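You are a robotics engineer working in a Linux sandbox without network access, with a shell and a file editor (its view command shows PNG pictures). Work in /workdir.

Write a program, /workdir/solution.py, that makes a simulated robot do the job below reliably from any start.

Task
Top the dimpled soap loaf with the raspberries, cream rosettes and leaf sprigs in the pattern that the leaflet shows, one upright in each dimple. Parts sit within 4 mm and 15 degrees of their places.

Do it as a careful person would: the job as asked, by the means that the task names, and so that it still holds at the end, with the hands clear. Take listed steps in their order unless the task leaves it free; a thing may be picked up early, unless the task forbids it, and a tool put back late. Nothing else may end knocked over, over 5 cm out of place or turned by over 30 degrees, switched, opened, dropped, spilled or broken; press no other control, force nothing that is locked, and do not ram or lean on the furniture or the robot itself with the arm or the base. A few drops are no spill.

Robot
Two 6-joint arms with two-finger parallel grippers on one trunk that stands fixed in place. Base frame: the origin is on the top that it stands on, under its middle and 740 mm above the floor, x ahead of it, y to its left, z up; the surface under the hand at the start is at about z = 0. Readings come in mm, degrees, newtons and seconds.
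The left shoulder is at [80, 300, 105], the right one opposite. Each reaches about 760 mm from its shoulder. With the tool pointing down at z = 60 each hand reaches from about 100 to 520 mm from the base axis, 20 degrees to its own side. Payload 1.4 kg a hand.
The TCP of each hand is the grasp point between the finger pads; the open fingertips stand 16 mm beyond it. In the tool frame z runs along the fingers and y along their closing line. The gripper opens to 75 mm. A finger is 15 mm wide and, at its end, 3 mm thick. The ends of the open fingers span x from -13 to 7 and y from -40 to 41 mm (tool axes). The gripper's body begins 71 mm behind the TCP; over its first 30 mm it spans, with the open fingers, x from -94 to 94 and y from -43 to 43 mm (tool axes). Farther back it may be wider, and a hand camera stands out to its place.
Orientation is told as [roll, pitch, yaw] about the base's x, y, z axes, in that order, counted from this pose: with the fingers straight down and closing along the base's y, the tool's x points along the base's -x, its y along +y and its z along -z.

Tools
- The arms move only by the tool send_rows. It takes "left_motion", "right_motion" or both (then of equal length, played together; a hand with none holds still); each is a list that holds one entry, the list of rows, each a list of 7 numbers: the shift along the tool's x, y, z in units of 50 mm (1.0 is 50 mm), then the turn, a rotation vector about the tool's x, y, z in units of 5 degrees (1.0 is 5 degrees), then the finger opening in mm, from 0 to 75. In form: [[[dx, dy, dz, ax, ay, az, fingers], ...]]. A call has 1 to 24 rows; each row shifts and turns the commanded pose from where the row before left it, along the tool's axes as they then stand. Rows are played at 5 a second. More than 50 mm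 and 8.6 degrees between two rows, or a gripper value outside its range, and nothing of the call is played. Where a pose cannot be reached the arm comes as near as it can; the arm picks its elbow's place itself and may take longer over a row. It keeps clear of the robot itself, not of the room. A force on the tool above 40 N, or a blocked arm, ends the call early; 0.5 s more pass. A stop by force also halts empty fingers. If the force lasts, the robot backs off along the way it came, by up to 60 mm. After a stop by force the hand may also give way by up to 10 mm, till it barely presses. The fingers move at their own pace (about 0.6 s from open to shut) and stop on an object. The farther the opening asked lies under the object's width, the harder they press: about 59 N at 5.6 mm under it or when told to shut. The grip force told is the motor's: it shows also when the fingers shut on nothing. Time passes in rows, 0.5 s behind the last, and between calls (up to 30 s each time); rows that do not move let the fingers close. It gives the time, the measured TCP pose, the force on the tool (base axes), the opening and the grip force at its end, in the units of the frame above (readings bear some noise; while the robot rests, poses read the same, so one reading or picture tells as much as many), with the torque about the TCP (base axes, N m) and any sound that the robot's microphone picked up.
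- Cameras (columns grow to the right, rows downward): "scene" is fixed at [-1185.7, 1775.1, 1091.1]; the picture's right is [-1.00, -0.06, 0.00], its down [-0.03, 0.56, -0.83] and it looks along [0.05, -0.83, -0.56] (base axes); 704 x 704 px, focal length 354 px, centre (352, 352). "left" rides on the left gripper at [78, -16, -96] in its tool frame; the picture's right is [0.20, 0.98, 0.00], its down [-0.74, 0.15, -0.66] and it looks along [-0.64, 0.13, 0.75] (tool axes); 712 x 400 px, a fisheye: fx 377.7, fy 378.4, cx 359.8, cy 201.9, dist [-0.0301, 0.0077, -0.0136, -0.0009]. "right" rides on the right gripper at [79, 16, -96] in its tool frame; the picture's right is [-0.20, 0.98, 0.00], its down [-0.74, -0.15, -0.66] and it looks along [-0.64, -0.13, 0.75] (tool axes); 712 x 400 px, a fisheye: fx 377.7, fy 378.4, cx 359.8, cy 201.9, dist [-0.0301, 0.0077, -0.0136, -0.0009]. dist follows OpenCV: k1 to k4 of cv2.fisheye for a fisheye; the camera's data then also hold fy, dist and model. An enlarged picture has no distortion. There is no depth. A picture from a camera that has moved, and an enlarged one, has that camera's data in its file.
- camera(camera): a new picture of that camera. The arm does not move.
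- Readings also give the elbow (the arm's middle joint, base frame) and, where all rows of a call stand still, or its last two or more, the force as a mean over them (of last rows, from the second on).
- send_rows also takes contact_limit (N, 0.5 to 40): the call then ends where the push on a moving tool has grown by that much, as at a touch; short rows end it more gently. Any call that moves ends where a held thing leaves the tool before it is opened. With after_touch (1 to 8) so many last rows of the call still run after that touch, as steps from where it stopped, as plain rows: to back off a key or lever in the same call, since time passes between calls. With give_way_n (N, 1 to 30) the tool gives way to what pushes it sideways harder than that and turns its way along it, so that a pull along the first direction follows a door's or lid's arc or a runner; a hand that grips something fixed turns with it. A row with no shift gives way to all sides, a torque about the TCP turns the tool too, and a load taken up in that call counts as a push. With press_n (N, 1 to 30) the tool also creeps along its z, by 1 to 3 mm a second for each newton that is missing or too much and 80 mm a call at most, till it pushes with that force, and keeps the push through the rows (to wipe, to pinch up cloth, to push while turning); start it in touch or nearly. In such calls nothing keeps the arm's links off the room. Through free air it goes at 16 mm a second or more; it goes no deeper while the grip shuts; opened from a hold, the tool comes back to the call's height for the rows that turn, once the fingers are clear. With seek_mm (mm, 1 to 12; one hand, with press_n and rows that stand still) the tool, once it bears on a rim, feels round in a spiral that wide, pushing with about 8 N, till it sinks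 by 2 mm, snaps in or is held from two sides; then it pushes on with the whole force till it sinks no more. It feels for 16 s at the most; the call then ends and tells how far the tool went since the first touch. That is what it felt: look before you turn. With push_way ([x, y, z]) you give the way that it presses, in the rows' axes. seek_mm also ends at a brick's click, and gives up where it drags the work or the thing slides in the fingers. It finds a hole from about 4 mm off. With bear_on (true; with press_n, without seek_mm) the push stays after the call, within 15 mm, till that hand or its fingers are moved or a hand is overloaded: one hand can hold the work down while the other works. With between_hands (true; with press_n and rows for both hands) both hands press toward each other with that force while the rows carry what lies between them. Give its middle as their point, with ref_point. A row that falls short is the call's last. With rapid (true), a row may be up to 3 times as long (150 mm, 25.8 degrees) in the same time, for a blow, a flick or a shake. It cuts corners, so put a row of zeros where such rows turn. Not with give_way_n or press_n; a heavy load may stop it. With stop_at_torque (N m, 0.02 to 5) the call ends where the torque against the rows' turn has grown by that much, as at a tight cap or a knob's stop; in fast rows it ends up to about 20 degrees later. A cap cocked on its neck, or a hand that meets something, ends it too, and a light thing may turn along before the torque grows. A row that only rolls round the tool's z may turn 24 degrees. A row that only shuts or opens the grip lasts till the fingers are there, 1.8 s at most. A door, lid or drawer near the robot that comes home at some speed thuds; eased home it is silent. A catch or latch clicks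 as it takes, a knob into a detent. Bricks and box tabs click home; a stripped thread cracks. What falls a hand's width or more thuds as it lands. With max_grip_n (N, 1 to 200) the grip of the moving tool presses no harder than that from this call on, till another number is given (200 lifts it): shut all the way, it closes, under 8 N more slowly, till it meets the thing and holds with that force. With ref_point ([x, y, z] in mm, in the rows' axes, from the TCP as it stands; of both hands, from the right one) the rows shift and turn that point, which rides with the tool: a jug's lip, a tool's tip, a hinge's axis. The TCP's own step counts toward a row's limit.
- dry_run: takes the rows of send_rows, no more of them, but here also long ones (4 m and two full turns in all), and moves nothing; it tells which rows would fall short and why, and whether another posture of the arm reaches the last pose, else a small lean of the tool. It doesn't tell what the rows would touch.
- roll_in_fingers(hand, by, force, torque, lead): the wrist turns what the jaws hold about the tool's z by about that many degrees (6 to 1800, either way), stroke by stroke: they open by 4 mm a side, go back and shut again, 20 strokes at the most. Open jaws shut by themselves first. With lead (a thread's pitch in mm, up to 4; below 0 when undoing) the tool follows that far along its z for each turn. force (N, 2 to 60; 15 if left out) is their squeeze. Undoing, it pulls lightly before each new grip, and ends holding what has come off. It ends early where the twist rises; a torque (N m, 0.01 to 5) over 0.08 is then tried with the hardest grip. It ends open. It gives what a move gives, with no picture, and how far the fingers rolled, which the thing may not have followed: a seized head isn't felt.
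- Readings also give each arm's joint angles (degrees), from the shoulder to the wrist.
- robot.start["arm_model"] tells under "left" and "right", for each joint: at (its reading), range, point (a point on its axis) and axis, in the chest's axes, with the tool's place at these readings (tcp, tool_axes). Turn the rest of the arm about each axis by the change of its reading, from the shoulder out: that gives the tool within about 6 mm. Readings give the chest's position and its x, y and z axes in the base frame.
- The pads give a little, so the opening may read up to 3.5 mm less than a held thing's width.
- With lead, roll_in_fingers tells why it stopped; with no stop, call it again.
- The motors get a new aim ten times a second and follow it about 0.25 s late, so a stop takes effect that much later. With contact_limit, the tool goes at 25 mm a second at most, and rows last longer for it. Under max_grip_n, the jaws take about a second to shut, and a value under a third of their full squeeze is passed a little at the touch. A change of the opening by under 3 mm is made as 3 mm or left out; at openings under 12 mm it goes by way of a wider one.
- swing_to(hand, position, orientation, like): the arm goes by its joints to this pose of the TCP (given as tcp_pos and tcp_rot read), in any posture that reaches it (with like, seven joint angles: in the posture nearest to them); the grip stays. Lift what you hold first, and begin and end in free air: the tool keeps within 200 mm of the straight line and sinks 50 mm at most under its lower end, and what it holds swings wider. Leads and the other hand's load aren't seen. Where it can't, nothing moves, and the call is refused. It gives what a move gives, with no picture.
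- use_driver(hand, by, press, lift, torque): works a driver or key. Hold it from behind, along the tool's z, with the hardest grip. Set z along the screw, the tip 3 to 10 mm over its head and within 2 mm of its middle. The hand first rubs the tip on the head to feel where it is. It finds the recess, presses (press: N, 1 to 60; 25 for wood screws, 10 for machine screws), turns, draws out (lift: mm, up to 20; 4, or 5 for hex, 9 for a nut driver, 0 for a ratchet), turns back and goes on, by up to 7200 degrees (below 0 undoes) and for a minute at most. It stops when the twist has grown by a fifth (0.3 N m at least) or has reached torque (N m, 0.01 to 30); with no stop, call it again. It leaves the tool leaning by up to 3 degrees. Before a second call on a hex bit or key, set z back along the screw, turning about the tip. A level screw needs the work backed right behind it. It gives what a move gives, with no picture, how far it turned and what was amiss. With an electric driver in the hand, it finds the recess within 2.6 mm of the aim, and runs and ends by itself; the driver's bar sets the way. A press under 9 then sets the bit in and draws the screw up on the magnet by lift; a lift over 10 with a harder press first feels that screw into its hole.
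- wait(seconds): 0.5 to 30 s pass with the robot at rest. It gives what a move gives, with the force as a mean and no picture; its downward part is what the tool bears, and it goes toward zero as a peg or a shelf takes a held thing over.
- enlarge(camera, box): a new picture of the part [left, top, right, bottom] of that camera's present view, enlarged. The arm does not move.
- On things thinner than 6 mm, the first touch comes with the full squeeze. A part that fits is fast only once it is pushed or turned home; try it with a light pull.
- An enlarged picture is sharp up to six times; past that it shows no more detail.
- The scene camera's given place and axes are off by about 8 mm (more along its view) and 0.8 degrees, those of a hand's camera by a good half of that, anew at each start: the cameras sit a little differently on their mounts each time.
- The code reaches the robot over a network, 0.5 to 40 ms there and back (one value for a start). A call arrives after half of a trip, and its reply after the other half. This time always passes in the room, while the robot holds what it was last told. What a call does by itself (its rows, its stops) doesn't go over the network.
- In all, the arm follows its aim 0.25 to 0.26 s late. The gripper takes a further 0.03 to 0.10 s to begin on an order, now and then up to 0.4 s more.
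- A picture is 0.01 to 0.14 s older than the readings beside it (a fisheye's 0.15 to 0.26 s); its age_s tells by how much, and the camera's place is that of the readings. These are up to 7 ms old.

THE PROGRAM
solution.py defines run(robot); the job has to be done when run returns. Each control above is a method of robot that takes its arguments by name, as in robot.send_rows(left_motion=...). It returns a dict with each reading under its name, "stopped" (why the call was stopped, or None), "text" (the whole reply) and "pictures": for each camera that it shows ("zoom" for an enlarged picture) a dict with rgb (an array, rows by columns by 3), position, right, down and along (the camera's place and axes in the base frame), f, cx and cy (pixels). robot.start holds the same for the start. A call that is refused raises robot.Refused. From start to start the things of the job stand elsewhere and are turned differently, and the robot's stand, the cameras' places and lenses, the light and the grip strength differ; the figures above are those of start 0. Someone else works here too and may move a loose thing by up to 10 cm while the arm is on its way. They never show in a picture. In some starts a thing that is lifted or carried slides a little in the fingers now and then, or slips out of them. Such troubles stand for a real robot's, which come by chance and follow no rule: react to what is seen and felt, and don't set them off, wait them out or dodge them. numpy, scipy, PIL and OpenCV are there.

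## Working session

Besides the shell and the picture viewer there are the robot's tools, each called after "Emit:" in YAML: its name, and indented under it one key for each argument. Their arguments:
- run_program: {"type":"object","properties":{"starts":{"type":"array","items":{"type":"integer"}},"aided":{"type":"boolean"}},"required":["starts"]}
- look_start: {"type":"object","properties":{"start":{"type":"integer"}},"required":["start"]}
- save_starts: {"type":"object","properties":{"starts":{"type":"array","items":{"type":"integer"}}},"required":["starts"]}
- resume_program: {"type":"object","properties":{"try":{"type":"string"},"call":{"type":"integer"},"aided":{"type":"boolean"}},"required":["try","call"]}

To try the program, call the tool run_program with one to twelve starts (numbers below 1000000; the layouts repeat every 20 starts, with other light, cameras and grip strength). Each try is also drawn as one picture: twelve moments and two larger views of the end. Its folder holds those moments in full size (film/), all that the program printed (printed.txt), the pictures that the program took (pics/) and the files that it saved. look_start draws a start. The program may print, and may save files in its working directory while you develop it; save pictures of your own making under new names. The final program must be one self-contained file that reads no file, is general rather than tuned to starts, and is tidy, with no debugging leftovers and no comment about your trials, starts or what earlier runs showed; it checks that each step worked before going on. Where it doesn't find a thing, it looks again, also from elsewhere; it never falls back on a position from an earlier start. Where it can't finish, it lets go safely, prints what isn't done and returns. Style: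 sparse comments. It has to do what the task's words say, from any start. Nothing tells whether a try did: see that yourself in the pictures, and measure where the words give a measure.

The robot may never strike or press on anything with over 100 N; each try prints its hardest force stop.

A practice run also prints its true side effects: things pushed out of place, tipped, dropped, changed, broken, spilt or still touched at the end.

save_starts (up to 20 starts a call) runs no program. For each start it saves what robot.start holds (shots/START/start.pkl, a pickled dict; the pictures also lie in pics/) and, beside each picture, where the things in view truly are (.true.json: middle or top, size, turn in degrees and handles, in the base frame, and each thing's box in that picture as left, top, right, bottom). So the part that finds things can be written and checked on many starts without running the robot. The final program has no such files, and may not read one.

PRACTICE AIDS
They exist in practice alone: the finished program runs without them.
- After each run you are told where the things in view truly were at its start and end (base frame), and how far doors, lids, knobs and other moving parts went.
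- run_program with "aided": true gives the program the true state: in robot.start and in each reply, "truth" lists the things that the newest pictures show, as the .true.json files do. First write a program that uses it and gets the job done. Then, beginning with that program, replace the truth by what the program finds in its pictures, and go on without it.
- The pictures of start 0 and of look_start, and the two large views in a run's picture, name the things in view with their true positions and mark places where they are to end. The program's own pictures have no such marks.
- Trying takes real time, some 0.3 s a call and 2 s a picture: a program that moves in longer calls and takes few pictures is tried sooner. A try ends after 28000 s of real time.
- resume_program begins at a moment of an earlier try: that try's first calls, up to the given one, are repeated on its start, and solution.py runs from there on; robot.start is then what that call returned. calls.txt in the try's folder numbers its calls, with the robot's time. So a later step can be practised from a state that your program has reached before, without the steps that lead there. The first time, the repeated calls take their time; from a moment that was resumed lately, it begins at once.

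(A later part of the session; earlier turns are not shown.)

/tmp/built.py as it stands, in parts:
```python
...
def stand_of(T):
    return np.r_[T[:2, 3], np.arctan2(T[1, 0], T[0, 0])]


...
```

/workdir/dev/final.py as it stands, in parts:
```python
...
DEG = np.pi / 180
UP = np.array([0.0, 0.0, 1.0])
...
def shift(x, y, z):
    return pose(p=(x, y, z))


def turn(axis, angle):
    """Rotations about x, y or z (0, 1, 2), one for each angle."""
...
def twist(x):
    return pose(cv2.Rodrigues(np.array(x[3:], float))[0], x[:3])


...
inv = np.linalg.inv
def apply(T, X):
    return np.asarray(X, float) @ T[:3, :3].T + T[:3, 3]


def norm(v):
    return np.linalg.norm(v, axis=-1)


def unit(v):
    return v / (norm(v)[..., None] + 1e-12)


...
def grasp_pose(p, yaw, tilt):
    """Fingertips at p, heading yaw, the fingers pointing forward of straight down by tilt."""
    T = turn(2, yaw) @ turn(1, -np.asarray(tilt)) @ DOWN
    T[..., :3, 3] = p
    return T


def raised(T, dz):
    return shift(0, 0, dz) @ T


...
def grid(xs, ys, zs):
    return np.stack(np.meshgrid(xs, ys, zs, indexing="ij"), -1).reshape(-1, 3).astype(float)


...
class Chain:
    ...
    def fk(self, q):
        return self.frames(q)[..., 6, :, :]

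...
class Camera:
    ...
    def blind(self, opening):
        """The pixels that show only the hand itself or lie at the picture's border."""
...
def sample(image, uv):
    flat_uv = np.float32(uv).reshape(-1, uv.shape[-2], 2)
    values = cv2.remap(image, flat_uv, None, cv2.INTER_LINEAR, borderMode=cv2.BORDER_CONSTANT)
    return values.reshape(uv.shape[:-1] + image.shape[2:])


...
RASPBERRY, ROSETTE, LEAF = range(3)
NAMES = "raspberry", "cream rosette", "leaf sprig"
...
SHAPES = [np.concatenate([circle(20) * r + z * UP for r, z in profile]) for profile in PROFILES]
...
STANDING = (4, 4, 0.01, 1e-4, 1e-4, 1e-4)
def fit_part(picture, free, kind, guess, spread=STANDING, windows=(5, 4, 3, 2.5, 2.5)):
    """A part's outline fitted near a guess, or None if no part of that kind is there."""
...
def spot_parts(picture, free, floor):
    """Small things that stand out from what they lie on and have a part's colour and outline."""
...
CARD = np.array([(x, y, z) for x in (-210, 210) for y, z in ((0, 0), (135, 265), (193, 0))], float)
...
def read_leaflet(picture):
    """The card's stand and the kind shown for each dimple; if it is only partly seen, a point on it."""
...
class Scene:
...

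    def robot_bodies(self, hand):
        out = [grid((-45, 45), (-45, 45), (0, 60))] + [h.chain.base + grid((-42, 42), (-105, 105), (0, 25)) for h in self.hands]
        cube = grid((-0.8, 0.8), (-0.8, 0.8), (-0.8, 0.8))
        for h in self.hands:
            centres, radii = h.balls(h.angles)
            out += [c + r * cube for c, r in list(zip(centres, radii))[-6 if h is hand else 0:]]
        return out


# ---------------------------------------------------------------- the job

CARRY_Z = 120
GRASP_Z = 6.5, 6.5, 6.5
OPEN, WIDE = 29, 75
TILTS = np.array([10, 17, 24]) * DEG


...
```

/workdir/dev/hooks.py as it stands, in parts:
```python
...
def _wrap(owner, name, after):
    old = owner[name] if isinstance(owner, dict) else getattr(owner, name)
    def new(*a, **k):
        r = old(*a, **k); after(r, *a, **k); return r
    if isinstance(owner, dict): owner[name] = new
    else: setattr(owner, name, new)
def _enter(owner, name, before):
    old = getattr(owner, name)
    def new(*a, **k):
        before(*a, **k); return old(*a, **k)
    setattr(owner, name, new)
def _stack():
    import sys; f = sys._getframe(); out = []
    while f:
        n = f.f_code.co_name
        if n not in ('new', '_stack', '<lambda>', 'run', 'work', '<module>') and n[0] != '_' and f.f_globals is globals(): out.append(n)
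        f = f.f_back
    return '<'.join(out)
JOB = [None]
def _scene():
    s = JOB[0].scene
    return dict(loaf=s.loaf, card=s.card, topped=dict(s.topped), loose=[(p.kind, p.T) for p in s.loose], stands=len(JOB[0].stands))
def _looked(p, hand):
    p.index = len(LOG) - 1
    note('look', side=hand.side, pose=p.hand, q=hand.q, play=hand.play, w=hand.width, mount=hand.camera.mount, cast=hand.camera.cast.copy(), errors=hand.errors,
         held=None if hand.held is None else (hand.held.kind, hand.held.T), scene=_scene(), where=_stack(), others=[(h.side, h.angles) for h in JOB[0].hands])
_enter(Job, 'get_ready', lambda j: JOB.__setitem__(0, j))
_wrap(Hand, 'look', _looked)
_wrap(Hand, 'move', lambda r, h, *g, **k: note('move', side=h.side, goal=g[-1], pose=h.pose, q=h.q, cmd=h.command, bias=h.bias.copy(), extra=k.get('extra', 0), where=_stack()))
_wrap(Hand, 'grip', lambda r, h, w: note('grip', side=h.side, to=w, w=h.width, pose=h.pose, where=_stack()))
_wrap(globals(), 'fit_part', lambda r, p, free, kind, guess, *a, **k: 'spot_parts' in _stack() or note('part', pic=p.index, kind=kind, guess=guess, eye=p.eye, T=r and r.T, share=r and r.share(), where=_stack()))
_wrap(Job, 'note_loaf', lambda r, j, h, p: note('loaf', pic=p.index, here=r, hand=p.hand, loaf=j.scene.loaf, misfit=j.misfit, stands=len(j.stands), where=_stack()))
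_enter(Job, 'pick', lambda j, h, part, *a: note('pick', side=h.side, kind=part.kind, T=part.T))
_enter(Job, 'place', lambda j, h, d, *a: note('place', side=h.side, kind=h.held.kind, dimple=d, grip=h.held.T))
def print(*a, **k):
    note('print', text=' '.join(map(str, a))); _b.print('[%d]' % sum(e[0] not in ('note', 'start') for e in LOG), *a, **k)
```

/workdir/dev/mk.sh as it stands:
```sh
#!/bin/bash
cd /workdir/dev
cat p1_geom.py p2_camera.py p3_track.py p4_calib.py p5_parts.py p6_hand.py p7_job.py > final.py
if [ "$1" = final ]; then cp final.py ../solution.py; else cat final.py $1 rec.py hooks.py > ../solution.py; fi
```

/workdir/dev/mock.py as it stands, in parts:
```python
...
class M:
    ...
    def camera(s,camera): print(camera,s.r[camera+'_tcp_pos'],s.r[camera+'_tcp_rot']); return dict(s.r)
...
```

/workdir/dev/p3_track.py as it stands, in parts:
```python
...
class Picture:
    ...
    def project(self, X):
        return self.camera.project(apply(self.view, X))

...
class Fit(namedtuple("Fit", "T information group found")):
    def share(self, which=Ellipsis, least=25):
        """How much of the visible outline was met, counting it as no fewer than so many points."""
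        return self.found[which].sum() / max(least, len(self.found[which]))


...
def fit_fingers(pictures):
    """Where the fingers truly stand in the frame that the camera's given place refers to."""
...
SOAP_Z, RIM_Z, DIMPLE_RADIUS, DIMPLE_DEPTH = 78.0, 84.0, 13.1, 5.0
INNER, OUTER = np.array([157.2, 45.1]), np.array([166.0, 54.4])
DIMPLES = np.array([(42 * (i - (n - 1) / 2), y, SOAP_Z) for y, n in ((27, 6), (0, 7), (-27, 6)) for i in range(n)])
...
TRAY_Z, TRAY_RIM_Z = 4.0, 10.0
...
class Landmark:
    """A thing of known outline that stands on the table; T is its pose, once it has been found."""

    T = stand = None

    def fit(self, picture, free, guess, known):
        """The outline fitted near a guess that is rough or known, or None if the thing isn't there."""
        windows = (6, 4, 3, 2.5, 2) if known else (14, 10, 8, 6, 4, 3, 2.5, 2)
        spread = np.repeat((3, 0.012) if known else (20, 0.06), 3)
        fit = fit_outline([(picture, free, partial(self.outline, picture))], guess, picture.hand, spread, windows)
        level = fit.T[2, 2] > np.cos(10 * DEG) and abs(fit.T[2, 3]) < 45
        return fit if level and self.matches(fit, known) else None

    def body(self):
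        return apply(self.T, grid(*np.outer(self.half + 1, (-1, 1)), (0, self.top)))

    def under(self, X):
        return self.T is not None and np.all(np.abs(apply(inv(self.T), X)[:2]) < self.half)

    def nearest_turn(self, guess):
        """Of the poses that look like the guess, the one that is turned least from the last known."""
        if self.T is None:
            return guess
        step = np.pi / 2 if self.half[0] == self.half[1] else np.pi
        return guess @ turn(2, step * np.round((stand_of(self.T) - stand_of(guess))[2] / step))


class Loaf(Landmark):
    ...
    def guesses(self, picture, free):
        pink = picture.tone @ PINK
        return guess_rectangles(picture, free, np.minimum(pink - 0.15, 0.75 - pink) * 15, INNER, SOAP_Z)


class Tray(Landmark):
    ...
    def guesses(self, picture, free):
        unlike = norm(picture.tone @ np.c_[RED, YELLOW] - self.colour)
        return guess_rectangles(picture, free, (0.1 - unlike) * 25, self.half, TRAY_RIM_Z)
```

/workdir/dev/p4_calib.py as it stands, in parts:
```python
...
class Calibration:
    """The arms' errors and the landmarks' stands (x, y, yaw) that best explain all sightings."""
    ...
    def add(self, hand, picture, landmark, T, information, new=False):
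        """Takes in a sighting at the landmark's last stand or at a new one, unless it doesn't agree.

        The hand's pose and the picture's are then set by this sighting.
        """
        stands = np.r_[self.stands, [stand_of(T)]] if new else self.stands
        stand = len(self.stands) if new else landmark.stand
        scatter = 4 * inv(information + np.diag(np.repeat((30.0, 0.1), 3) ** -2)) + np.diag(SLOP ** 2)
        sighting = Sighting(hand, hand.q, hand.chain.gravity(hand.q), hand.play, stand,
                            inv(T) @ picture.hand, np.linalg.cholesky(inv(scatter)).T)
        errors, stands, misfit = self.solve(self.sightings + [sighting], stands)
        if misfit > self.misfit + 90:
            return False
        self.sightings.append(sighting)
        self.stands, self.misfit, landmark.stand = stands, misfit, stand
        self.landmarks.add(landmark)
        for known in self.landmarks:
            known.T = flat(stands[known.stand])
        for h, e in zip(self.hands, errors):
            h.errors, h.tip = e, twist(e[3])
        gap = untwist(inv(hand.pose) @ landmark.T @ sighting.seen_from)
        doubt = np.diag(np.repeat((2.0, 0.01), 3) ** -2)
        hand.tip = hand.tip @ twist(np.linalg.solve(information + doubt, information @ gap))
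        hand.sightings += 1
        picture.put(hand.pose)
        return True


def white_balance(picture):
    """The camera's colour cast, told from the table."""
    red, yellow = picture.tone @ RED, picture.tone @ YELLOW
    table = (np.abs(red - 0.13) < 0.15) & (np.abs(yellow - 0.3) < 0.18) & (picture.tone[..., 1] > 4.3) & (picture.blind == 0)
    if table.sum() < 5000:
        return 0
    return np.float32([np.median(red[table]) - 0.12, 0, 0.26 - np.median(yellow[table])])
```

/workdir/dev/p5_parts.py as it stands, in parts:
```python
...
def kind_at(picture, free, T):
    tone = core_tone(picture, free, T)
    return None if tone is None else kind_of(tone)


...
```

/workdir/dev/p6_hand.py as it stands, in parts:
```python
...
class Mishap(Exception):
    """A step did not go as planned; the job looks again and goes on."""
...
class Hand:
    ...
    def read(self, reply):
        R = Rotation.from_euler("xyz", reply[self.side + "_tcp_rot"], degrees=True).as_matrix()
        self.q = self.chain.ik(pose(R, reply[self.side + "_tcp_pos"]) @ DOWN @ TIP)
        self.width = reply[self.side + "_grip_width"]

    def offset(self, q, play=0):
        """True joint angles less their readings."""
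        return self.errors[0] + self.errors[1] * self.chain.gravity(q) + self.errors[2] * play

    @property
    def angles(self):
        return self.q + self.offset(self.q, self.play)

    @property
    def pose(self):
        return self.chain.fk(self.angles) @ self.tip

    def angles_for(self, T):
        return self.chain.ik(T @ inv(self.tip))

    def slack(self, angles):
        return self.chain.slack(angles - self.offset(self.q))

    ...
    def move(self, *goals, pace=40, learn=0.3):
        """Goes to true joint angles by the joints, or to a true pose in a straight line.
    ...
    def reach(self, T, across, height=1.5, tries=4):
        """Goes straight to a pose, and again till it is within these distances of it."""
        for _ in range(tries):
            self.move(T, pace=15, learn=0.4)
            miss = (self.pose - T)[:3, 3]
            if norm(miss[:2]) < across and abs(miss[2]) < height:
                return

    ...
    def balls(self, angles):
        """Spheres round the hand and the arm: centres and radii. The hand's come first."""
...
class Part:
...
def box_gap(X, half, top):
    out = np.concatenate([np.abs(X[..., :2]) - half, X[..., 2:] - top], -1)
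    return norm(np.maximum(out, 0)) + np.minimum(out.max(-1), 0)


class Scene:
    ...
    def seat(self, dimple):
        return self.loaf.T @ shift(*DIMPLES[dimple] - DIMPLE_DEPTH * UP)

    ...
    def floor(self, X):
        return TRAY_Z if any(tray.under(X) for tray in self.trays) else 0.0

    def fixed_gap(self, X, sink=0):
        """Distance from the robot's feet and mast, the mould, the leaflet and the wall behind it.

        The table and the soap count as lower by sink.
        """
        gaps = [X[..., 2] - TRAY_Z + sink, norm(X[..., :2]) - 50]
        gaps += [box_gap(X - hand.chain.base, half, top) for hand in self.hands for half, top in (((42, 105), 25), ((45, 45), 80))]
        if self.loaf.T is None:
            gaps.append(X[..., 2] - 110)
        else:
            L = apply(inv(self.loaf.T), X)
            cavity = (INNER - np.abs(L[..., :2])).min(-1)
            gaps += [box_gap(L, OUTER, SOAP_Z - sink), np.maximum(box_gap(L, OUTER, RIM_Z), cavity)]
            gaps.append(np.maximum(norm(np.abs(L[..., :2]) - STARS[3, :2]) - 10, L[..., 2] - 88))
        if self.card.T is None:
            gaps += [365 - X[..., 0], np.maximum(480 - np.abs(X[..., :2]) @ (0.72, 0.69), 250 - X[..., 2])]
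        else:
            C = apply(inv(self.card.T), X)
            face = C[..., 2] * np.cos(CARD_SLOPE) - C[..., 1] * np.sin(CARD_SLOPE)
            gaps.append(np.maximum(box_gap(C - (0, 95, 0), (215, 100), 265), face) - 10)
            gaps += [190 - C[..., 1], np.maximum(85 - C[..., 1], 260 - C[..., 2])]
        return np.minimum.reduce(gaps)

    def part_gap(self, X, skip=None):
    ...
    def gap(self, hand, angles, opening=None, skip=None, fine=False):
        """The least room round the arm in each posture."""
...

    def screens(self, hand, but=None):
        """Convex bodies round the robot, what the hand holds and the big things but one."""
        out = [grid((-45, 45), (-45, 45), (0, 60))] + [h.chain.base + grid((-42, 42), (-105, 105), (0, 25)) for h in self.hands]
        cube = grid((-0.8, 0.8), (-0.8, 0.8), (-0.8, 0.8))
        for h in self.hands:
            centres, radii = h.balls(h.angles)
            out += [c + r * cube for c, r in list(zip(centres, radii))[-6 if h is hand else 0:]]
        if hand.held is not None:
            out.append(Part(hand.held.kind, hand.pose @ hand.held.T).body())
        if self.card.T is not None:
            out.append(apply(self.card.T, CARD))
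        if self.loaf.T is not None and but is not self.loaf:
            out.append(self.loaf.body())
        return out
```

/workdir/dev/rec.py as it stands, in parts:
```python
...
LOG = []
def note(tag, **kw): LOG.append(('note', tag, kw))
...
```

```bash
cd /workdir/dev; python - <<'EOF'
s=open('p6_hand.py').read()
s=s.replace("        if self.loaf.T is None:\n            gaps.append(X[..., 2] - 110)","        if self.loaf.lost:\n            gaps.append(X[..., 2] - 110)")
a=s.index("    def screens(")
s=s[:a]+'''    def robot_bodies(self, hand):
        """Convex bodies round the robot and round what the hand holds, but not round that hand."""
        out = [grid((-45, 45), (-45, 45), (0, 60))] + [h.chain.base + grid((-42, 42), (-105, 105), (0, 25)) for h in self.hands]
        cube = grid((-0.8, 0.8), (-0.8, 0.8), (-0.8, 0.8))
        for h in self.hands:
            centres, radii = h.balls(h.angles)
            out += [c + r * cube for c, r in list(zip(centres, radii))[-6 if h is hand else 0:]]
        if hand.held is not None:
            out.append(Part(hand.held.kind, hand.pose @ hand.held.T).body())
        return out

    def tall_bodies(self):
        """Convex bodies round the leaflet, the loaf and the parts on it."""
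        out = [] if self.card.lost else [apply(self.card.T, CARD)]
        return out if self.loaf.lost else out + [self.loaf.body()] + [part.body() for part in self.parts() if part.on_loaf]
'''
s=s.replace("        if self.card.T is None:\n            gaps +=","        if self.card.lost:\n            gaps +=")
s=s.replace('''    def body(self):
        return apply(self.T, (SHAPES''','''    @property
    def on_loaf(self):
        return self.T[2, 3] > 60

    def body(self):
        return apply(self.T, (SHAPES''')
open('p6_hand.py','w').write(s)
s=open('p3_track.py').read()
s=s.replace("    T = stand = None\n","    T, stand, lost = None, None, True\n")
open('p3_track.py','w').write(s)
s=open('p4_calib.py').read()
s=s.replace("self.stands, self.misfit, landmark.stand = stands, misfit, stand","self.stands, self.misfit, landmark.stand, landmark.lost = stands, misfit, stand, False")
open('p4_calib.py','w').write(s)
EOF
cat > p7_job.py <<'EOF'


# ---------------------------------------------------------------- getting about

CARRY_Z = 120
OPEN, WIDE = 29, 75


class Mover:
    def __init__(self, robot):
        self.hands = [Hand(robot, side) for side in ("left", "right")]
        self.scene = Scene(self.hands)
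        random = np.random.default_rng(0).uniform((-90, -35, 30, -20, -65, -112), (90, 50, 130, 98, 65, 112), (12000, 6)) * DEG
        self.postures = {}
        for hand in self.hands:
            T = hand.chain.fk(random)
            useful = (T[:, 2, 3] > 130) & (T[:, 0, 3] > 100) & (np.abs(T[:, 1, 3]) < 470) & (T[:, 2, 2] < -0.3)
            self.postures[hand] = random[useful & (hand.chain.slack(random) > 7)]

    def margin(self, hand):
        return 6 if hand.sightings > 4 else 20

    def above(self, hand, T):
        """The pose straight above, as near carrying height as the arm gets."""
        poses = np.array([raised(T, dz) for dz in np.arange(max(CARRY_Z - T[2, 3], 0), -0.1, -6)])
        return poses[np.argmax(hand.slack(hand.angles_for(poses)) > 1)]

    def rise(self, hand):
        """The way up to carrying height, as a list that is empty if the hand is there."""
        T = self.above(hand, hand.pose)
        return [T] if T[2, 3] > hand.pose[2, 3] + 4 and hand.slack(hand.angles_for(T)) > 0 else []

    def route(self, hand, goal, detours=120):
        """Clear waypoints from where the hand is to these joint angles, or None."""
        def clear(a, b):
            gaps = self.scene.gap(hand, np.linspace(a, b, 24))
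            return gaps.min() >= min(self.margin(hand), gaps[0] - 1, gaps[-1] - 1)

        rise = self.rise(hand)
        start = hand.angles_for(rise[0]) if rise else hand.angles
        if clear(start, goal):
            return rise + [goal]
        arches = (start + goal) / 2 + np.outer([4, 8, 14, 22], (0, -DEG, 0, 0, 0, 0))
        vias = self.postures[hand]
        vias = np.r_[arches, vias[np.argsort(norm(vias - start) + norm(vias - goal))[:detours]]]
        for via in vias[(self.scene.gap(hand, vias) > self.margin(hand)) & (hand.slack(vias) > 2)]:
            if clear(start, via) and clear(via, goal):
                return rise + [via, goal]
        return None

    def travel(self, hand, goal):
        way = self.route(hand, hand.angles_for(goal))
        if way is None:
            raise Mishap(f"the {hand.side} hand finds no clear way")
        hand.move(*way)

    def home(self, hand):
        return grasp_pose(hand.chain.base + (150, 100 * hand.sign, 145), 25 * DEG * hand.sign, 14 * DEG)

    def park(self, hand):
        if np.abs(hand.angles - hand.angles_for(self.home(hand))).max() > 8 * DEG:
            self.travel(hand, self.home(hand))

    def employ(self, hand):
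        for other in self.hands:
            if other is not hand:
                self.park(other)


# ---------------------------------------------------------------- looking

class Watcher(Mover):
    def __init__(self, robot):
        super().__init__(robot)
        self.calibration = Calibration(self.hands)
        self.visits = {hand: np.zeros(len(self.postures[hand])) for hand in self.hands}
        self.glimpse = None

    def draw_back(self, hand):
        p = hand.pose[:3, 3]
        hand.move(grasp_pose((min(p[0] - 60, 290), p[1], max(p[2], 135)), 0, 12 * DEG), hand.angles_for(self.home(hand)))

    def get_ready(self, hand):
        """Measures where the camera sits behind its fingers, and its colour cast."""
        for attempt in range(4):
            hand.move(hand.angles_for(grasp_pose(hand.chain.base + (190, 0, 145), (25 * attempt - 30) * DEG * hand.sign, 12 * DEG)))
            pictures = []
            for opening in (18, 45, WIDE):
                hand.grip(opening)
                pictures.append(hand.look())
            fit = fit_fingers(pictures)
            if fit.share() > 0.65:
                hand.camera.mount = inv(fit.T) @ hand.camera.mount
                hand.camera.cast += white_balance(pictures[-1])
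                hand.ready = True
                return self.park(hand)
        raise Mishap(f"the {hand.side} camera doesn't make out its fingers")

    def quality(self, camera, free, eyes, spots, face=UP, distance=320):
        """How well each spot is seen from each of these camera poses, from 0 to 1."""
        V = spots - eyes[:, None, :3, 3]
        seen = np.minimum(sample(free, camera.project(V @ eyes[:, :3, :3])) / 25, 1)
        steep = np.clip((-unit(V) @ face - 0.45) / 0.4, 0, 1)
        near = np.clip(2 - norm(V) / distance, 0, 1)
        if not self.scene.loaf.lost and spots[0, 2] < 40:
            for z in (45, RIM_Z):
                crossing = spots + V * ((z - spots[:, 2]) / np.minimum(V[..., 2], -1))[..., None]
                seen *= box_gap(apply(inv(self.scene.loaf.T), crossing), OUTER, 100) > 10
        return seen * steep * near

    def sight(self, hand, picture, landmark):
        """Whether the picture shows the landmark where it was or where it has been moved to."""
        scene, before, add = self.scene, landmark.T, partial(self.calibration.add, hand, picture, landmark)
        robot, tall = scene.robot_bodies(hand), scene.tall_bodies()
        screens = robot if landmark is scene.loaf else robot + tall
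        riders = [p for p in scene.parts() if landmark.under(p.middle) and p.on_loaf == (landmark is scene.loaf)]

        def fit_at(guess, known):
            bodies = [apply(guess @ inv(before), part.body()) for part in riders]
            return landmark.fit(picture, picture.free(screens + bodies), guess, known)

        def fits():
            if not landmark.lost and hand.sightings > 3:
                spots = apply(before, grid(*np.outer(landmark.half, np.linspace(-1, 1, 7)), [landmark.top]))
                if np.mean(self.quality(hand.camera, picture.free(screens), picture.eye[None], spots) > 0.1) < 0.2:
                    return
                yield fit_at(before, True), False
            for guess in landmark.guesses(picture, picture.free(screens + tall[:not scene.card.lost])):
                fit = fit_at(landmark.nearest_turn(guess), False)
                if before is not None:
                    yield fit, False
                yield fit, True

        if not any(fit is not None and add(fit.T, fit.information, new) for fit, new in fits()):
            return False
        for part in riders:
            part.T = landmark.T @ inv(before) @ part.T
        return True

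    def look(self, hand):
        """A picture that knows which landmarks it shows; the nearest of them sets the hand's pose."""
        picture, scene = hand.look(), self.scene
        landmarks = [scene.loaf] + scene.trays * (hand.sightings > 3)
        landmarks.sort(key=lambda m: -np.inf if m.lost else -box_gap(apply(inv(m.T), picture.hand[:3, 3]), m.half, m.top))
        picture.shows = [landmark for landmark in landmarks if self.sight(hand, picture, landmark)]
        if scene.card.lost and hand.sightings > 2:
            stand, scene.pattern, glimpse = read_leaflet(picture)
            self.glimpse = self.glimpse if glimpse is None else glimpse
            if stand is not None:
                self.calibration.add(hand, picture, scene.card, stand, np.zeros((6, 6)), True)
        return picture

    def survey(self, spots, wanted, distance=320, face=UP, hands=None, variety=0.5):
        """Takes the picture that shows most of the wanted spots, and lowers the wish for those."""
        choices = []
        for hand in hands or [h for h in self.hands if h.held is None]:
            free = cv2.distanceTransform(1 - hand.camera.blind(WIDE), cv2.DIST_L2, 3)
            eyes = hand.chain.fk(self.postures[hand]) @ hand.camera.mount
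            merit = self.quality(hand.camera, free, eyes, spots, face, distance) @ wanted
            merit *= variety ** self.visits[hand] * (1 - 0.04 * norm(self.postures[hand] - hand.angles))
            choices += [(merit[i], hand, i) for i in np.argsort(-merit)[:600]]
        for _, hand, i in sorted(choices, key=lambda choice: -choice[0]):
            goal = self.postures[hand][i]
            if self.scene.gap(hand, goal, WIDE) > self.margin(hand) + 5 and hand.slack(goal) > 3:
                self.employ(hand)
                hand.opening = hand.opening if self.rise(hand) else WIDE
                way = self.route(hand, goal, 25)
                if way:
                    break
        else:
            raise Mishap("there is no place to look from")
        self.visits[hand] += np.exp(-norm(self.postures[hand] - goal) ** 2 / 0.6)
        hand.move(*way)
        if hand.opening != WIDE:
            hand.grip(WIDE)
        picture = self.look(hand)
        wanted *= 1 - 0.85 * self.quality(hand.camera, picture.free(), picture.eye[None], spots, face, distance)[0]
        return hand, picture

    def table_spots(self, z):
        """Places all over the table, with a weight that is highest ahead of the robot."""
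        spots = grid(np.arange(60, 661, 50), np.arange(-525, 526, 50), [z])
        return spots, np.exp(-((spots[:, 0] - 270) / 280) ** 2 - (spots[:, 1] / 600) ** 2)

    def find_loaf(self):
        spots, wanted = self.table_spots(SOAP_Z)
        wanted *= np.exp(-(spots[:, 1] / 250) ** 2)
        for _ in range(12):
            if not self.scene.loaf.lost:
                return
            self.survey(spots, wanted, 380)
        raise Mishap("the loaf is not to be seen")

    def calibrate(self, hand):
        """Looks at the loaf from all sorts of postures."""
        for k in range(16):
            if hand.sightings >= 8:
                return
            spots = apply(self.scene.loaf.T, grid((-160, -80, 0, 80, 160), (-45, 45), [SOAP_Z]))
            self.survey(spots, np.ones(len(spots)), (300, 190)[k % 2], hands=[hand], variety=0.25)
        raise Mishap(f"the {hand.side} camera doesn't make out the loaf")

    def find_leaflet(self):
        spots = grid((450, 550), np.arange(-400, 401, 50), (100, 200))
        wanted = np.ones(len(spots))
        for k in range(14):
            if not self.scene.card.lost:
                return
            if self.glimpse is None or k % 3 == 2:
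                self.survey(spots, wanted, 450, unit(np.array([-2, 0, 1])))
            else:
                ahead = unit(self.glimpse * (1, 1, 0))
                across = np.outer(np.arange(-200, 201, 50), np.cross(UP, ahead))
                field = np.concatenate([self.glimpse + across + k * (0.5 * ahead + UP) for k in (-55, 0, 55)])
                self.survey(field, np.ones(len(field)), 400, unit(UP - 2 * ahead))
        raise Mishap("the leaflet can't be read")

    def locate(self, picture, part, screens=(), spread=STANDING):
        """The part's pose near where it is thought to be, or None."""
        eye = picture.eye[:3, 3]
        nearer = [p.body() for p in self.scene.parts() if 15 < norm(p.middle - part.middle) < 70 and norm(p.middle - eye) < norm(part.middle - eye)]
        fit = fit_part(picture, picture.free([*screens, *nearer]), part.kind, part.T, spread)
        return fit.T if fit is not None and fit.share(least=35 if screens else 15) > 0.55 else None

    def note_parts(self, hand, picture):
        """Brings the list of parts on the trays and the table up to date."""
        scene = self.scene
        screens = scene.tall_bodies() + scene.robot_bodies(hand)
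        free = picture.free(screens)
        for part in [p for p in scene.loose if not p.on_loaf]:
            seen = self.quality(hand.camera, free, picture.eye[None], part.middle[None])[0, 0] > 0.6
            if seen and kind_at(picture, free, part.T) != part.kind:
                scene.loose.remove(part)
        for kind, T in spot_parts(picture, free, TRAY_Z):
            T = self.locate(picture, Part(kind, raised(T, scene.floor(T[:3, 3]) - TRAY_Z)), screens)
            if T is not None and scene.fixed_gap(T[:3, 3] + 20 * UP) > 5:
                same = [p for p in scene.loose if norm(p.T[:3, 3] - T[:3, 3]) < 17]
                if same:
                    same[0].kind, same[0].T = kind, T
                else:
                    scene.loose.append(Part(kind, T))

    def missing(self):
        """The kinds of which fewer parts are known than the pattern needs."""
        known = [part.kind for part in self.scene.parts()] + [hand.held.kind for hand in self.hands if hand.held]
        return [kind for kind in range(3) if known.count(kind) < self.scene.pattern.count(kind)]

    def find_parts(self, looks):
        spots, wanted = self.table_spots(12)
        for _ in range(looks):
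            if self.missing():
                self.note_parts(*self.survey(spots, wanted))


# ---------------------------------------------------------------- the job

GRASP_Z = 6.5
TILTS = np.array([-20, -10, 0, 10, 20, 28]) * DEG
TURNS = np.arange(-110, 111, 10) * DEG
NO_WAY = -50


def grip_with(tilt):
    """A part's pose in a hand that holds it at this tilt."""
    return inv(grasp_pose((GRASP_Z + 5.8 * abs(np.sin(tilt))) * UP, 0, tilt))


class Job(Watcher):
    def __init__(self, robot):
        super().__init__(robot)
        self.failed = []

    def site(self, goal):
        """A goal is a dimple's number or a pose on the table."""
        return self.scene.seat(goal) if isinstance(goal, int) else goal

    def hold(self, hand, T, grip):
        """The merit and the pose of the best way to have a part at T when it sits at grip in the hand."""
        out = T[:2, 3] - hand.chain.base[:2]
        heading = np.arctan2(*(-inv(grip)[1::-1, 0]))
        G = shift(*T[:3, 3]) @ turn(2, np.arctan2(out[1], out[0]) + TURNS - heading) @ inv(grip)
        angles = hand.angles_for(np.array([raised(G, dz) for dz in (0, 12, 40, max(45, 90 - T[2, 3]))]))
        slack = hand.slack(angles[:3]).min(0)
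        if not np.any(slack > 2):
            return 2 * NO_WAY, None
        G, angles, turns, slack = G[slack > 2], angles[:, slack > 2], TURNS[slack > 2], slack[slack > 2]
        low = ~(hand.slack(angles[3]) > 1)
        angles[3, low] = angles[2, low]
        middle = apply(T, 10 * UP)
        room = self.scene.gap(hand, angles, OPEN, middle, fine=True).min(0)
        eyes = (raised(G, 20) @ hand.camera.mount)[:, :3, 3]
        sight = T[:3, 3] + np.arange(15, 130, 8)[:, None, None] * unit(eyes - T[:3, 3])
        view = np.minimum(self.scene.part_gap(sight, middle), self.scene.fixed_gap(sight + 6 * UP)).min(0)
        merit = np.minimum(room, 4) - 1.2 * np.abs(turns) + 0.2 * np.minimum(view, 8) + 0.3 * np.minimum(slack, 8) - 2 * low
        for F in self.failed:
            merit -= 3 * ((norm((G - F)[:, :3, 3]) < 12) & (norm((G - F)[:, :3, 1]) < 0.5))
        merit[room < 0] = 2 * NO_WAY
        return merit.max(), G[merit.argmax()]

    def plan(self, parts, goal):
        """The best way to take one of the parts to a goal with one hand: hand, part and grasp, or None."""
        ways = []
        for hand, tilt in product(self.hands, TILTS):
            merit = self.hold(hand, self.site(goal), grip_with(tilt))[0] - 0.1 * abs(tilt / DEG - 2)
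            if merit > NO_WAY:
                ways.append((merit, hand, grip_with(tilt)))
        best = NO_WAY, None
        for k, part in enumerate(parts):
            for merit, hand, grip in ways:
                if merit + 8 - k > best[0]:
                    taking, grasp = self.hold(hand, part.T, grip)
                    best = max(best, (merit + taking - k, (hand, part, grasp)), key=lambda way: way[0])
        return best[1]

    def vacant(self, but=None):
        scene = self.scene
        others = [p.middle for p in scene.parts() if p is not but]
        return [i for i in range(len(DIMPLES)) if all(norm(scene.seat(i)[:3, 3] + 10 * UP - p) > 23 for p in others)]

    def clearings(self, near):
        """Free places on the table, those near a point first."""
        scene = self.scene
        spots = grid(np.arange(130, 451, 40), np.arange(-420, 421, 40), [25])
        free = (scene.fixed_gap(spots, 60) > 55) & (scene.part_gap(spots - 15 * UP) > 40)
        for tray in scene.trays:
            free &= tray.lost or box_gap(apply(inv(tray.T), spots), tray.half, 99) > 25
        return [shift(x, y, 0) for x, y, _ in sorted(spots[free], key=lambda spot: norm(spot - near))]

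    def choose(self):
        """The next hand, part, grasp and goal; a dimple beyond a hand's reach is served by way of another place."""
        scene = self.scene
        for part in scene.loose:
            if part.on_loaf:
                goals = [i for i in self.vacant(part) if scene.pattern[i] == part.kind]
                for goal in sorted(goals, key=lambda i: norm(scene.seat(i)[:3, 3] - part.middle)) + self.clearings(part.middle)[:8]:
                    if way := self.plan([part], goal):
                        return *way, goal
        for kind in (RASPBERRY, ROSETTE, LEAF):
            parts = sorted((p for p in scene.loose if p.kind == kind), key=lambda p: min(norm(p.middle - h.chain.base) for h in self.hands))
            goals = [i for i in self.vacant() if scene.pattern[i] == kind]
            for goal in sorted(goals, key=lambda i: -norm(scene.seat(i)[:3, 3] - parts[-1].middle)) if parts else ():
                if way := self.plan(parts, goal):
                    return *way, goal
                vias = sorted(self.vacant(), key=lambda i: abs(scene.seat(i)[1, 3]))[:3] + self.clearings((200, 0, 0))[:6]
                for via in vias:
                    if self.plan([Part(kind, self.site(via))], goal) and (way := self.plan(parts, via)):
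                        return *way, via
        raise Mishap("no part can be brought to its dimple")

    def pick(self, hand, part, grasp):
        scene, name, planned = self.scene, NAMES[part.kind], part.middle
        self.employ(hand)
        hand.opening = OPEN if not self.rise(hand) else hand.opening
        self.failed.append(grasp)
        self.travel(hand, self.above(hand, grasp))
        if hand.opening != OPEN:
            hand.grip(OPEN)
        for height, allowed in ((36, 8), (24, 4)):
            picture = self.look(hand)
            self.note_parts(hand, picture)
            T = self.locate(picture, part)
            if T is not None:
                part.T = T
            if part not in scene.loose or norm(part.middle - planned) > 12 or (T is None and height < 36):
                scene.loose = [p for p in scene.loose if p is not part or T is not None]
                raise Mishap(f"a {name} is not where it was")
            G = shift(*(part.middle - planned)) @ grasp
            if scene.gap(hand, hand.angles_for(np.array([G, raised(G, 20)])), OPEN, part.middle, fine=True).min() < -1.5:
                raise Mishap(f"there is no room round a {name}")
            hand.reach(raised(G, height), allowed / 3, 3, 3)
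        hand.reach(G, 1.3, 1.0, 3)
        hand.grip(0)
        if not 12 < hand.width < 25:
            raise Mishap(f"the fingers missed a {name}")
        self.failed.pop()
        scene.loose.remove(part)
        hand.held = Part(part.kind, inv(hand.pose) @ part.T)
        hand.held.T[1, 3] = 0
        self.measure_grip(hand, part.T[2, 3])
        hand.move(raised(hand.pose, 28), pace=15)

    def measure_grip(self, hand, floor):
        """Sees where the part sits between the fingers while it still stands on its floor."""
        picture = self.look(hand)
        T = hand.pose @ hand.held.T
        standing = shift(*T[:2, 3], floor) @ turn(2, stand_of(hand.pose)[2])
        T = self.locate(picture, Part(hand.held.kind, standing), spread=(1.0, 0.2, *STANDING[2:]))
        hand.held.T = inv(hand.pose) @ (standing if T is None else T)

    def check_grip(self, hand, picture):
        held = hand.held
        if hand.width < 10:
            raise Mishap(f"a {NAMES[held.kind]} slipped out")
        return fit_part(picture, picture.free(), held.kind, picture.hand @ held.T, (1.5, 0.3, 1.5, *STANDING[3:]))

    def carry(self, hand, goal):
        """Brings the held part over its goal, or else over another free place. Returns that and the part's turn there."""
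        scene = self.scene
        for _ in range(5):
            self.find_loaf()
            vacant = self.vacant()
            others = sorted(vacant, key=lambda i: scene.pattern[i] != hand.held.kind) + self.clearings(hand.pose[:3, 3])
            for goal in [goal] * (goal is not None) + others:
                merit, G = self.hold(hand, self.site(goal), hand.held.T)
                if merit > NO_WAY:
                    break
            else:
                raise Mishap(f"there is no place for a {NAMES[hand.held.kind]}")
            stand, turned = scene.loaf.stand, inv(self.site(goal)) @ G @ hand.held.T
            self.employ(hand)
            self.travel(hand, self.above(hand, G))
            picture = self.look(hand)
            self.check_grip(hand, picture)
            scene.loaf.lost = isinstance(goal, int) and scene.loaf not in picture.shows
            if not scene.loaf.lost and scene.loaf.stand == stand:
                return goal, turned
        raise Mishap("the loaf can't be made out from above the dimple")

    def lower(self, hand, G):
        """Sets the held part down; False if it meets something on the way."""
        hand.reach(raised(G, DIMPLE_DEPTH + 2), 0.7, 1.3, 6)
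        for depth in (0.3, 1.5):
            hand.move(raised(G, -depth), pace=8, learn=0)
            if hand.pose[2, 3] < G[2, 3] + 1 + depth / 2:
                return True
        return False

    def place(self, hand, goal):
        scene, kind = self.scene, hand.held.kind
        goal, turned = self.carry(hand, goal)
        hand.reach(raised(self.site(goal) @ turned @ inv(hand.held.T), 11), 1.5, 2, 2)
        self.check_grip(hand, self.look(hand))
        G = self.site(goal) @ turned @ inv(hand.held.T)
        for ahead in (0, 2.2, -2.2, 0) if isinstance(goal, int) else (0,):
            if self.lower(hand, shift(*unit(G[:3, 0] * (1, 1, 0)) * ahead) @ G):
                break
        hand.grip(hand.width + 7)
        hand.held = None
        part = Part(kind, self.site(goal))
        if isinstance(goal, int) and scene.pattern[goal] == kind:
            scene.topped.add(goal)
        else:
            scene.loose.append(part)
        hand.move(raised(hand.pose, 32), pace=15)
        picture = self.look(hand)
        if kind_at(picture, picture.free(), self.site(goal)) != kind:
            print("the part isn't seen in its place")

    def inspect(self):
        spots = apply(self.scene.loaf.T, DIMPLES)
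        wanted = np.ones(len(spots))
        for k in range(10):
            self.survey(spots, wanted, 170, variety=0.4)

    def recover(self):
        for hand in self.hands:
            if hand.width < 12 or (hand.held is None and hand.opening < OPEN):
                hand.held = None
                hand.grip(OPEN)

    def advance(self):
        """Does the next thing that is needed; False once there is none."""
        scene = self.scene
        self.recover()
        for hand in self.hands:
            if hand.held is not None:
                self.place(hand, None)
        for hand in self.hands:
            if not hand.ready:
                self.get_ready(hand)
        self.find_loaf()
        for hand in self.hands:
            self.calibrate(hand)
        self.find_leaflet()
        if len(scene.topped) == len(DIMPLES):
            return self.inspect()
        self.find_parts(8)
        hand, part, grasp, goal = self.choose()
        self.pick(hand, part, grasp)
        self.place(hand, goal)
        return True

    def work(self):
        for hand in self.hands:
            self.draw_back(hand)
        mishaps = 0
        for _ in range(70):
            try:
                if not self.advance():
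                    break
                mishaps = 0
            except Mishap as mishap:
                print(mishap)
                mishaps += 1
                if mishaps > 5:
                    break
        for hand in self.hands:
            self.park(hand)


def run(robot):
    Job(robot).work()
EOF
python - <<'EOF'
s=open('/workdir/dev/hooks.py').read()
a=s.index("def _scene")
s=s[:a]+'''def _scene():
    s = JOB[0].scene
    return dict(loaf=s.loaf.T, card=s.card.T, trays=[t.T for t in s.trays], topped={i: s.pattern[i] for i in s.topped}, pattern=s.pattern, loose=[(p.kind, p.T) for p in s.loose], stands=len(JOB[0].calibration.stands))
def _looked(p, hand):
    p.index = len(LOG) - 1
    note('look', side=hand.side, pose=p.hand, q=hand.q, play=hand.play, w=hand.width, mount=hand.camera.mount, cast=hand.camera.cast.copy(), errors=hand.errors,
         held=None if hand.held is None else (hand.held.kind, hand.held.T), scene=_scene(), where=_stack(), others=[(h.side, h.angles) for h in JOB[0].hands])
def _name(m):
    s = JOB[0].scene
    return 'loaf' if m is s.loaf else 'card' if m is s.card else 'tray%d' % s.trays.index(m)
def _added(ok, c, h, p, m, T, info, new=False):
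    note('add', ok=ok, name=_name(m), new=new, misfit=c.misfit, T=m.T, fit=T, info=info, hand=p.hand, model=h.chain.fk(h.angles) @ twist(h.errors[3]), sighting=c.sightings[-1][1:] if ok else None)
    if new and ok and len(c.stands) > len(c.landmarks): print('new stand', _name(m), stand_of(m.T).round(1))
_enter(Job, 'work', lambda j: JOB.__setitem__(0, j))
_wrap(Hand, 'look', _looked)
_wrap(Calibration, 'add', _added)
_wrap(Watcher, 'look', lambda p, j, h: note('looked', hand=p.hand, shows=[_name(m) for m in p.shows], scene=_scene()))
_wrap(Hand, 'move', lambda r, h, *g, **k: note('move', side=h.side, goal=g[-1], pose=h.pose, q=h.q, cmd=h.command, bias=h.bias.copy(), where=_stack()))
_wrap(Hand, 'grip', lambda r, h, w: note('grip', side=h.side, to=w, w=h.width, pose=h.pose, where=_stack()))
_wrap(globals(), 'fit_part', lambda r, p, free, kind, guess, *a, **k: 'note_parts' in _stack() or note('part', pic=p.index, kind=kind, guess=guess, eye=p.eye, T=r and r.T, share=r and r.share(), n=r and len(r.found), where=_stack()))
_enter(Job, 'pick', lambda j, h, part, g: note('pick', side=h.side, kind=part.kind, T=part.T, grasp=g))
_enter(Job, 'place', lambda j, h, d, *a: note('place', side=h.side, kind=h.held.kind, dimple=d, grip=h.held.T))
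_wrap(Job, 'carry', lambda r, j, h, g: note('carried', goal=r[0], site=j.site(r[0])))
_wrap(Job, 'lower', lambda r, j, h, G, *a: note('lowered', ok=r, G=G, pose=h.pose, held=h.held.T))
def print(*a, **k):
    note('print', text=' '.join(map(str, a))); _b.print('[%d]' % sum(e[0] not in ('note', 'start') for e in LOG), *a, **k)
'''
open('/workdir/dev/hooks.py','w').write(s)
EOF
cat mock.py; ./mk.sh; python -m pyflakes final.py 2>&1 | head
```

```text
import sys,pickle,numpy as np,importlib.util
spec=importlib.util.spec_from_file_location('sol','/workdir/solution.py'); S=importlib.util.module_from_spec(spec); spec.loader.exec_module(S)
class M:
    Refused=Exception
    def __init__(s):
        s.start=pickle.load(open('../shots/0/start.pkl','rb')); s.r=dict(s.start); s.r['stopped']=None
        s.T={h:S.pose(S.Rotation.from_euler('xyz',s.r[h+'_tcp_rot'],degrees=True).as_matrix(),s.r[h+'_tcp_pos'])@S.DOWN for h in('left','right')}
    def send_rows(s,**k):
        for h in s.T:
            for r in k.get(h+'_motion',[[]])[0]: s.T[h]=s.T[h]@S.twist(np.array(r[:6])*([50]*3+[5*S.DEG]*3))
            s.r[h+'_tcp_pos']=s.T[h][:3,3]; s.r[h+'_tcp_rot']=S.Rotation.from_matrix((s.T[h]@S.DOWN)[:3,:3]).as_euler('xyz',degrees=True)
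        return dict(s.r)
    def camera(s,camera): print(camera,s.r[camera+'_tcp_pos'],s.r[camera+'_tcp_rot']); return dict(s.r)
S._run(M())
python3.13: No module named pyflakes
```

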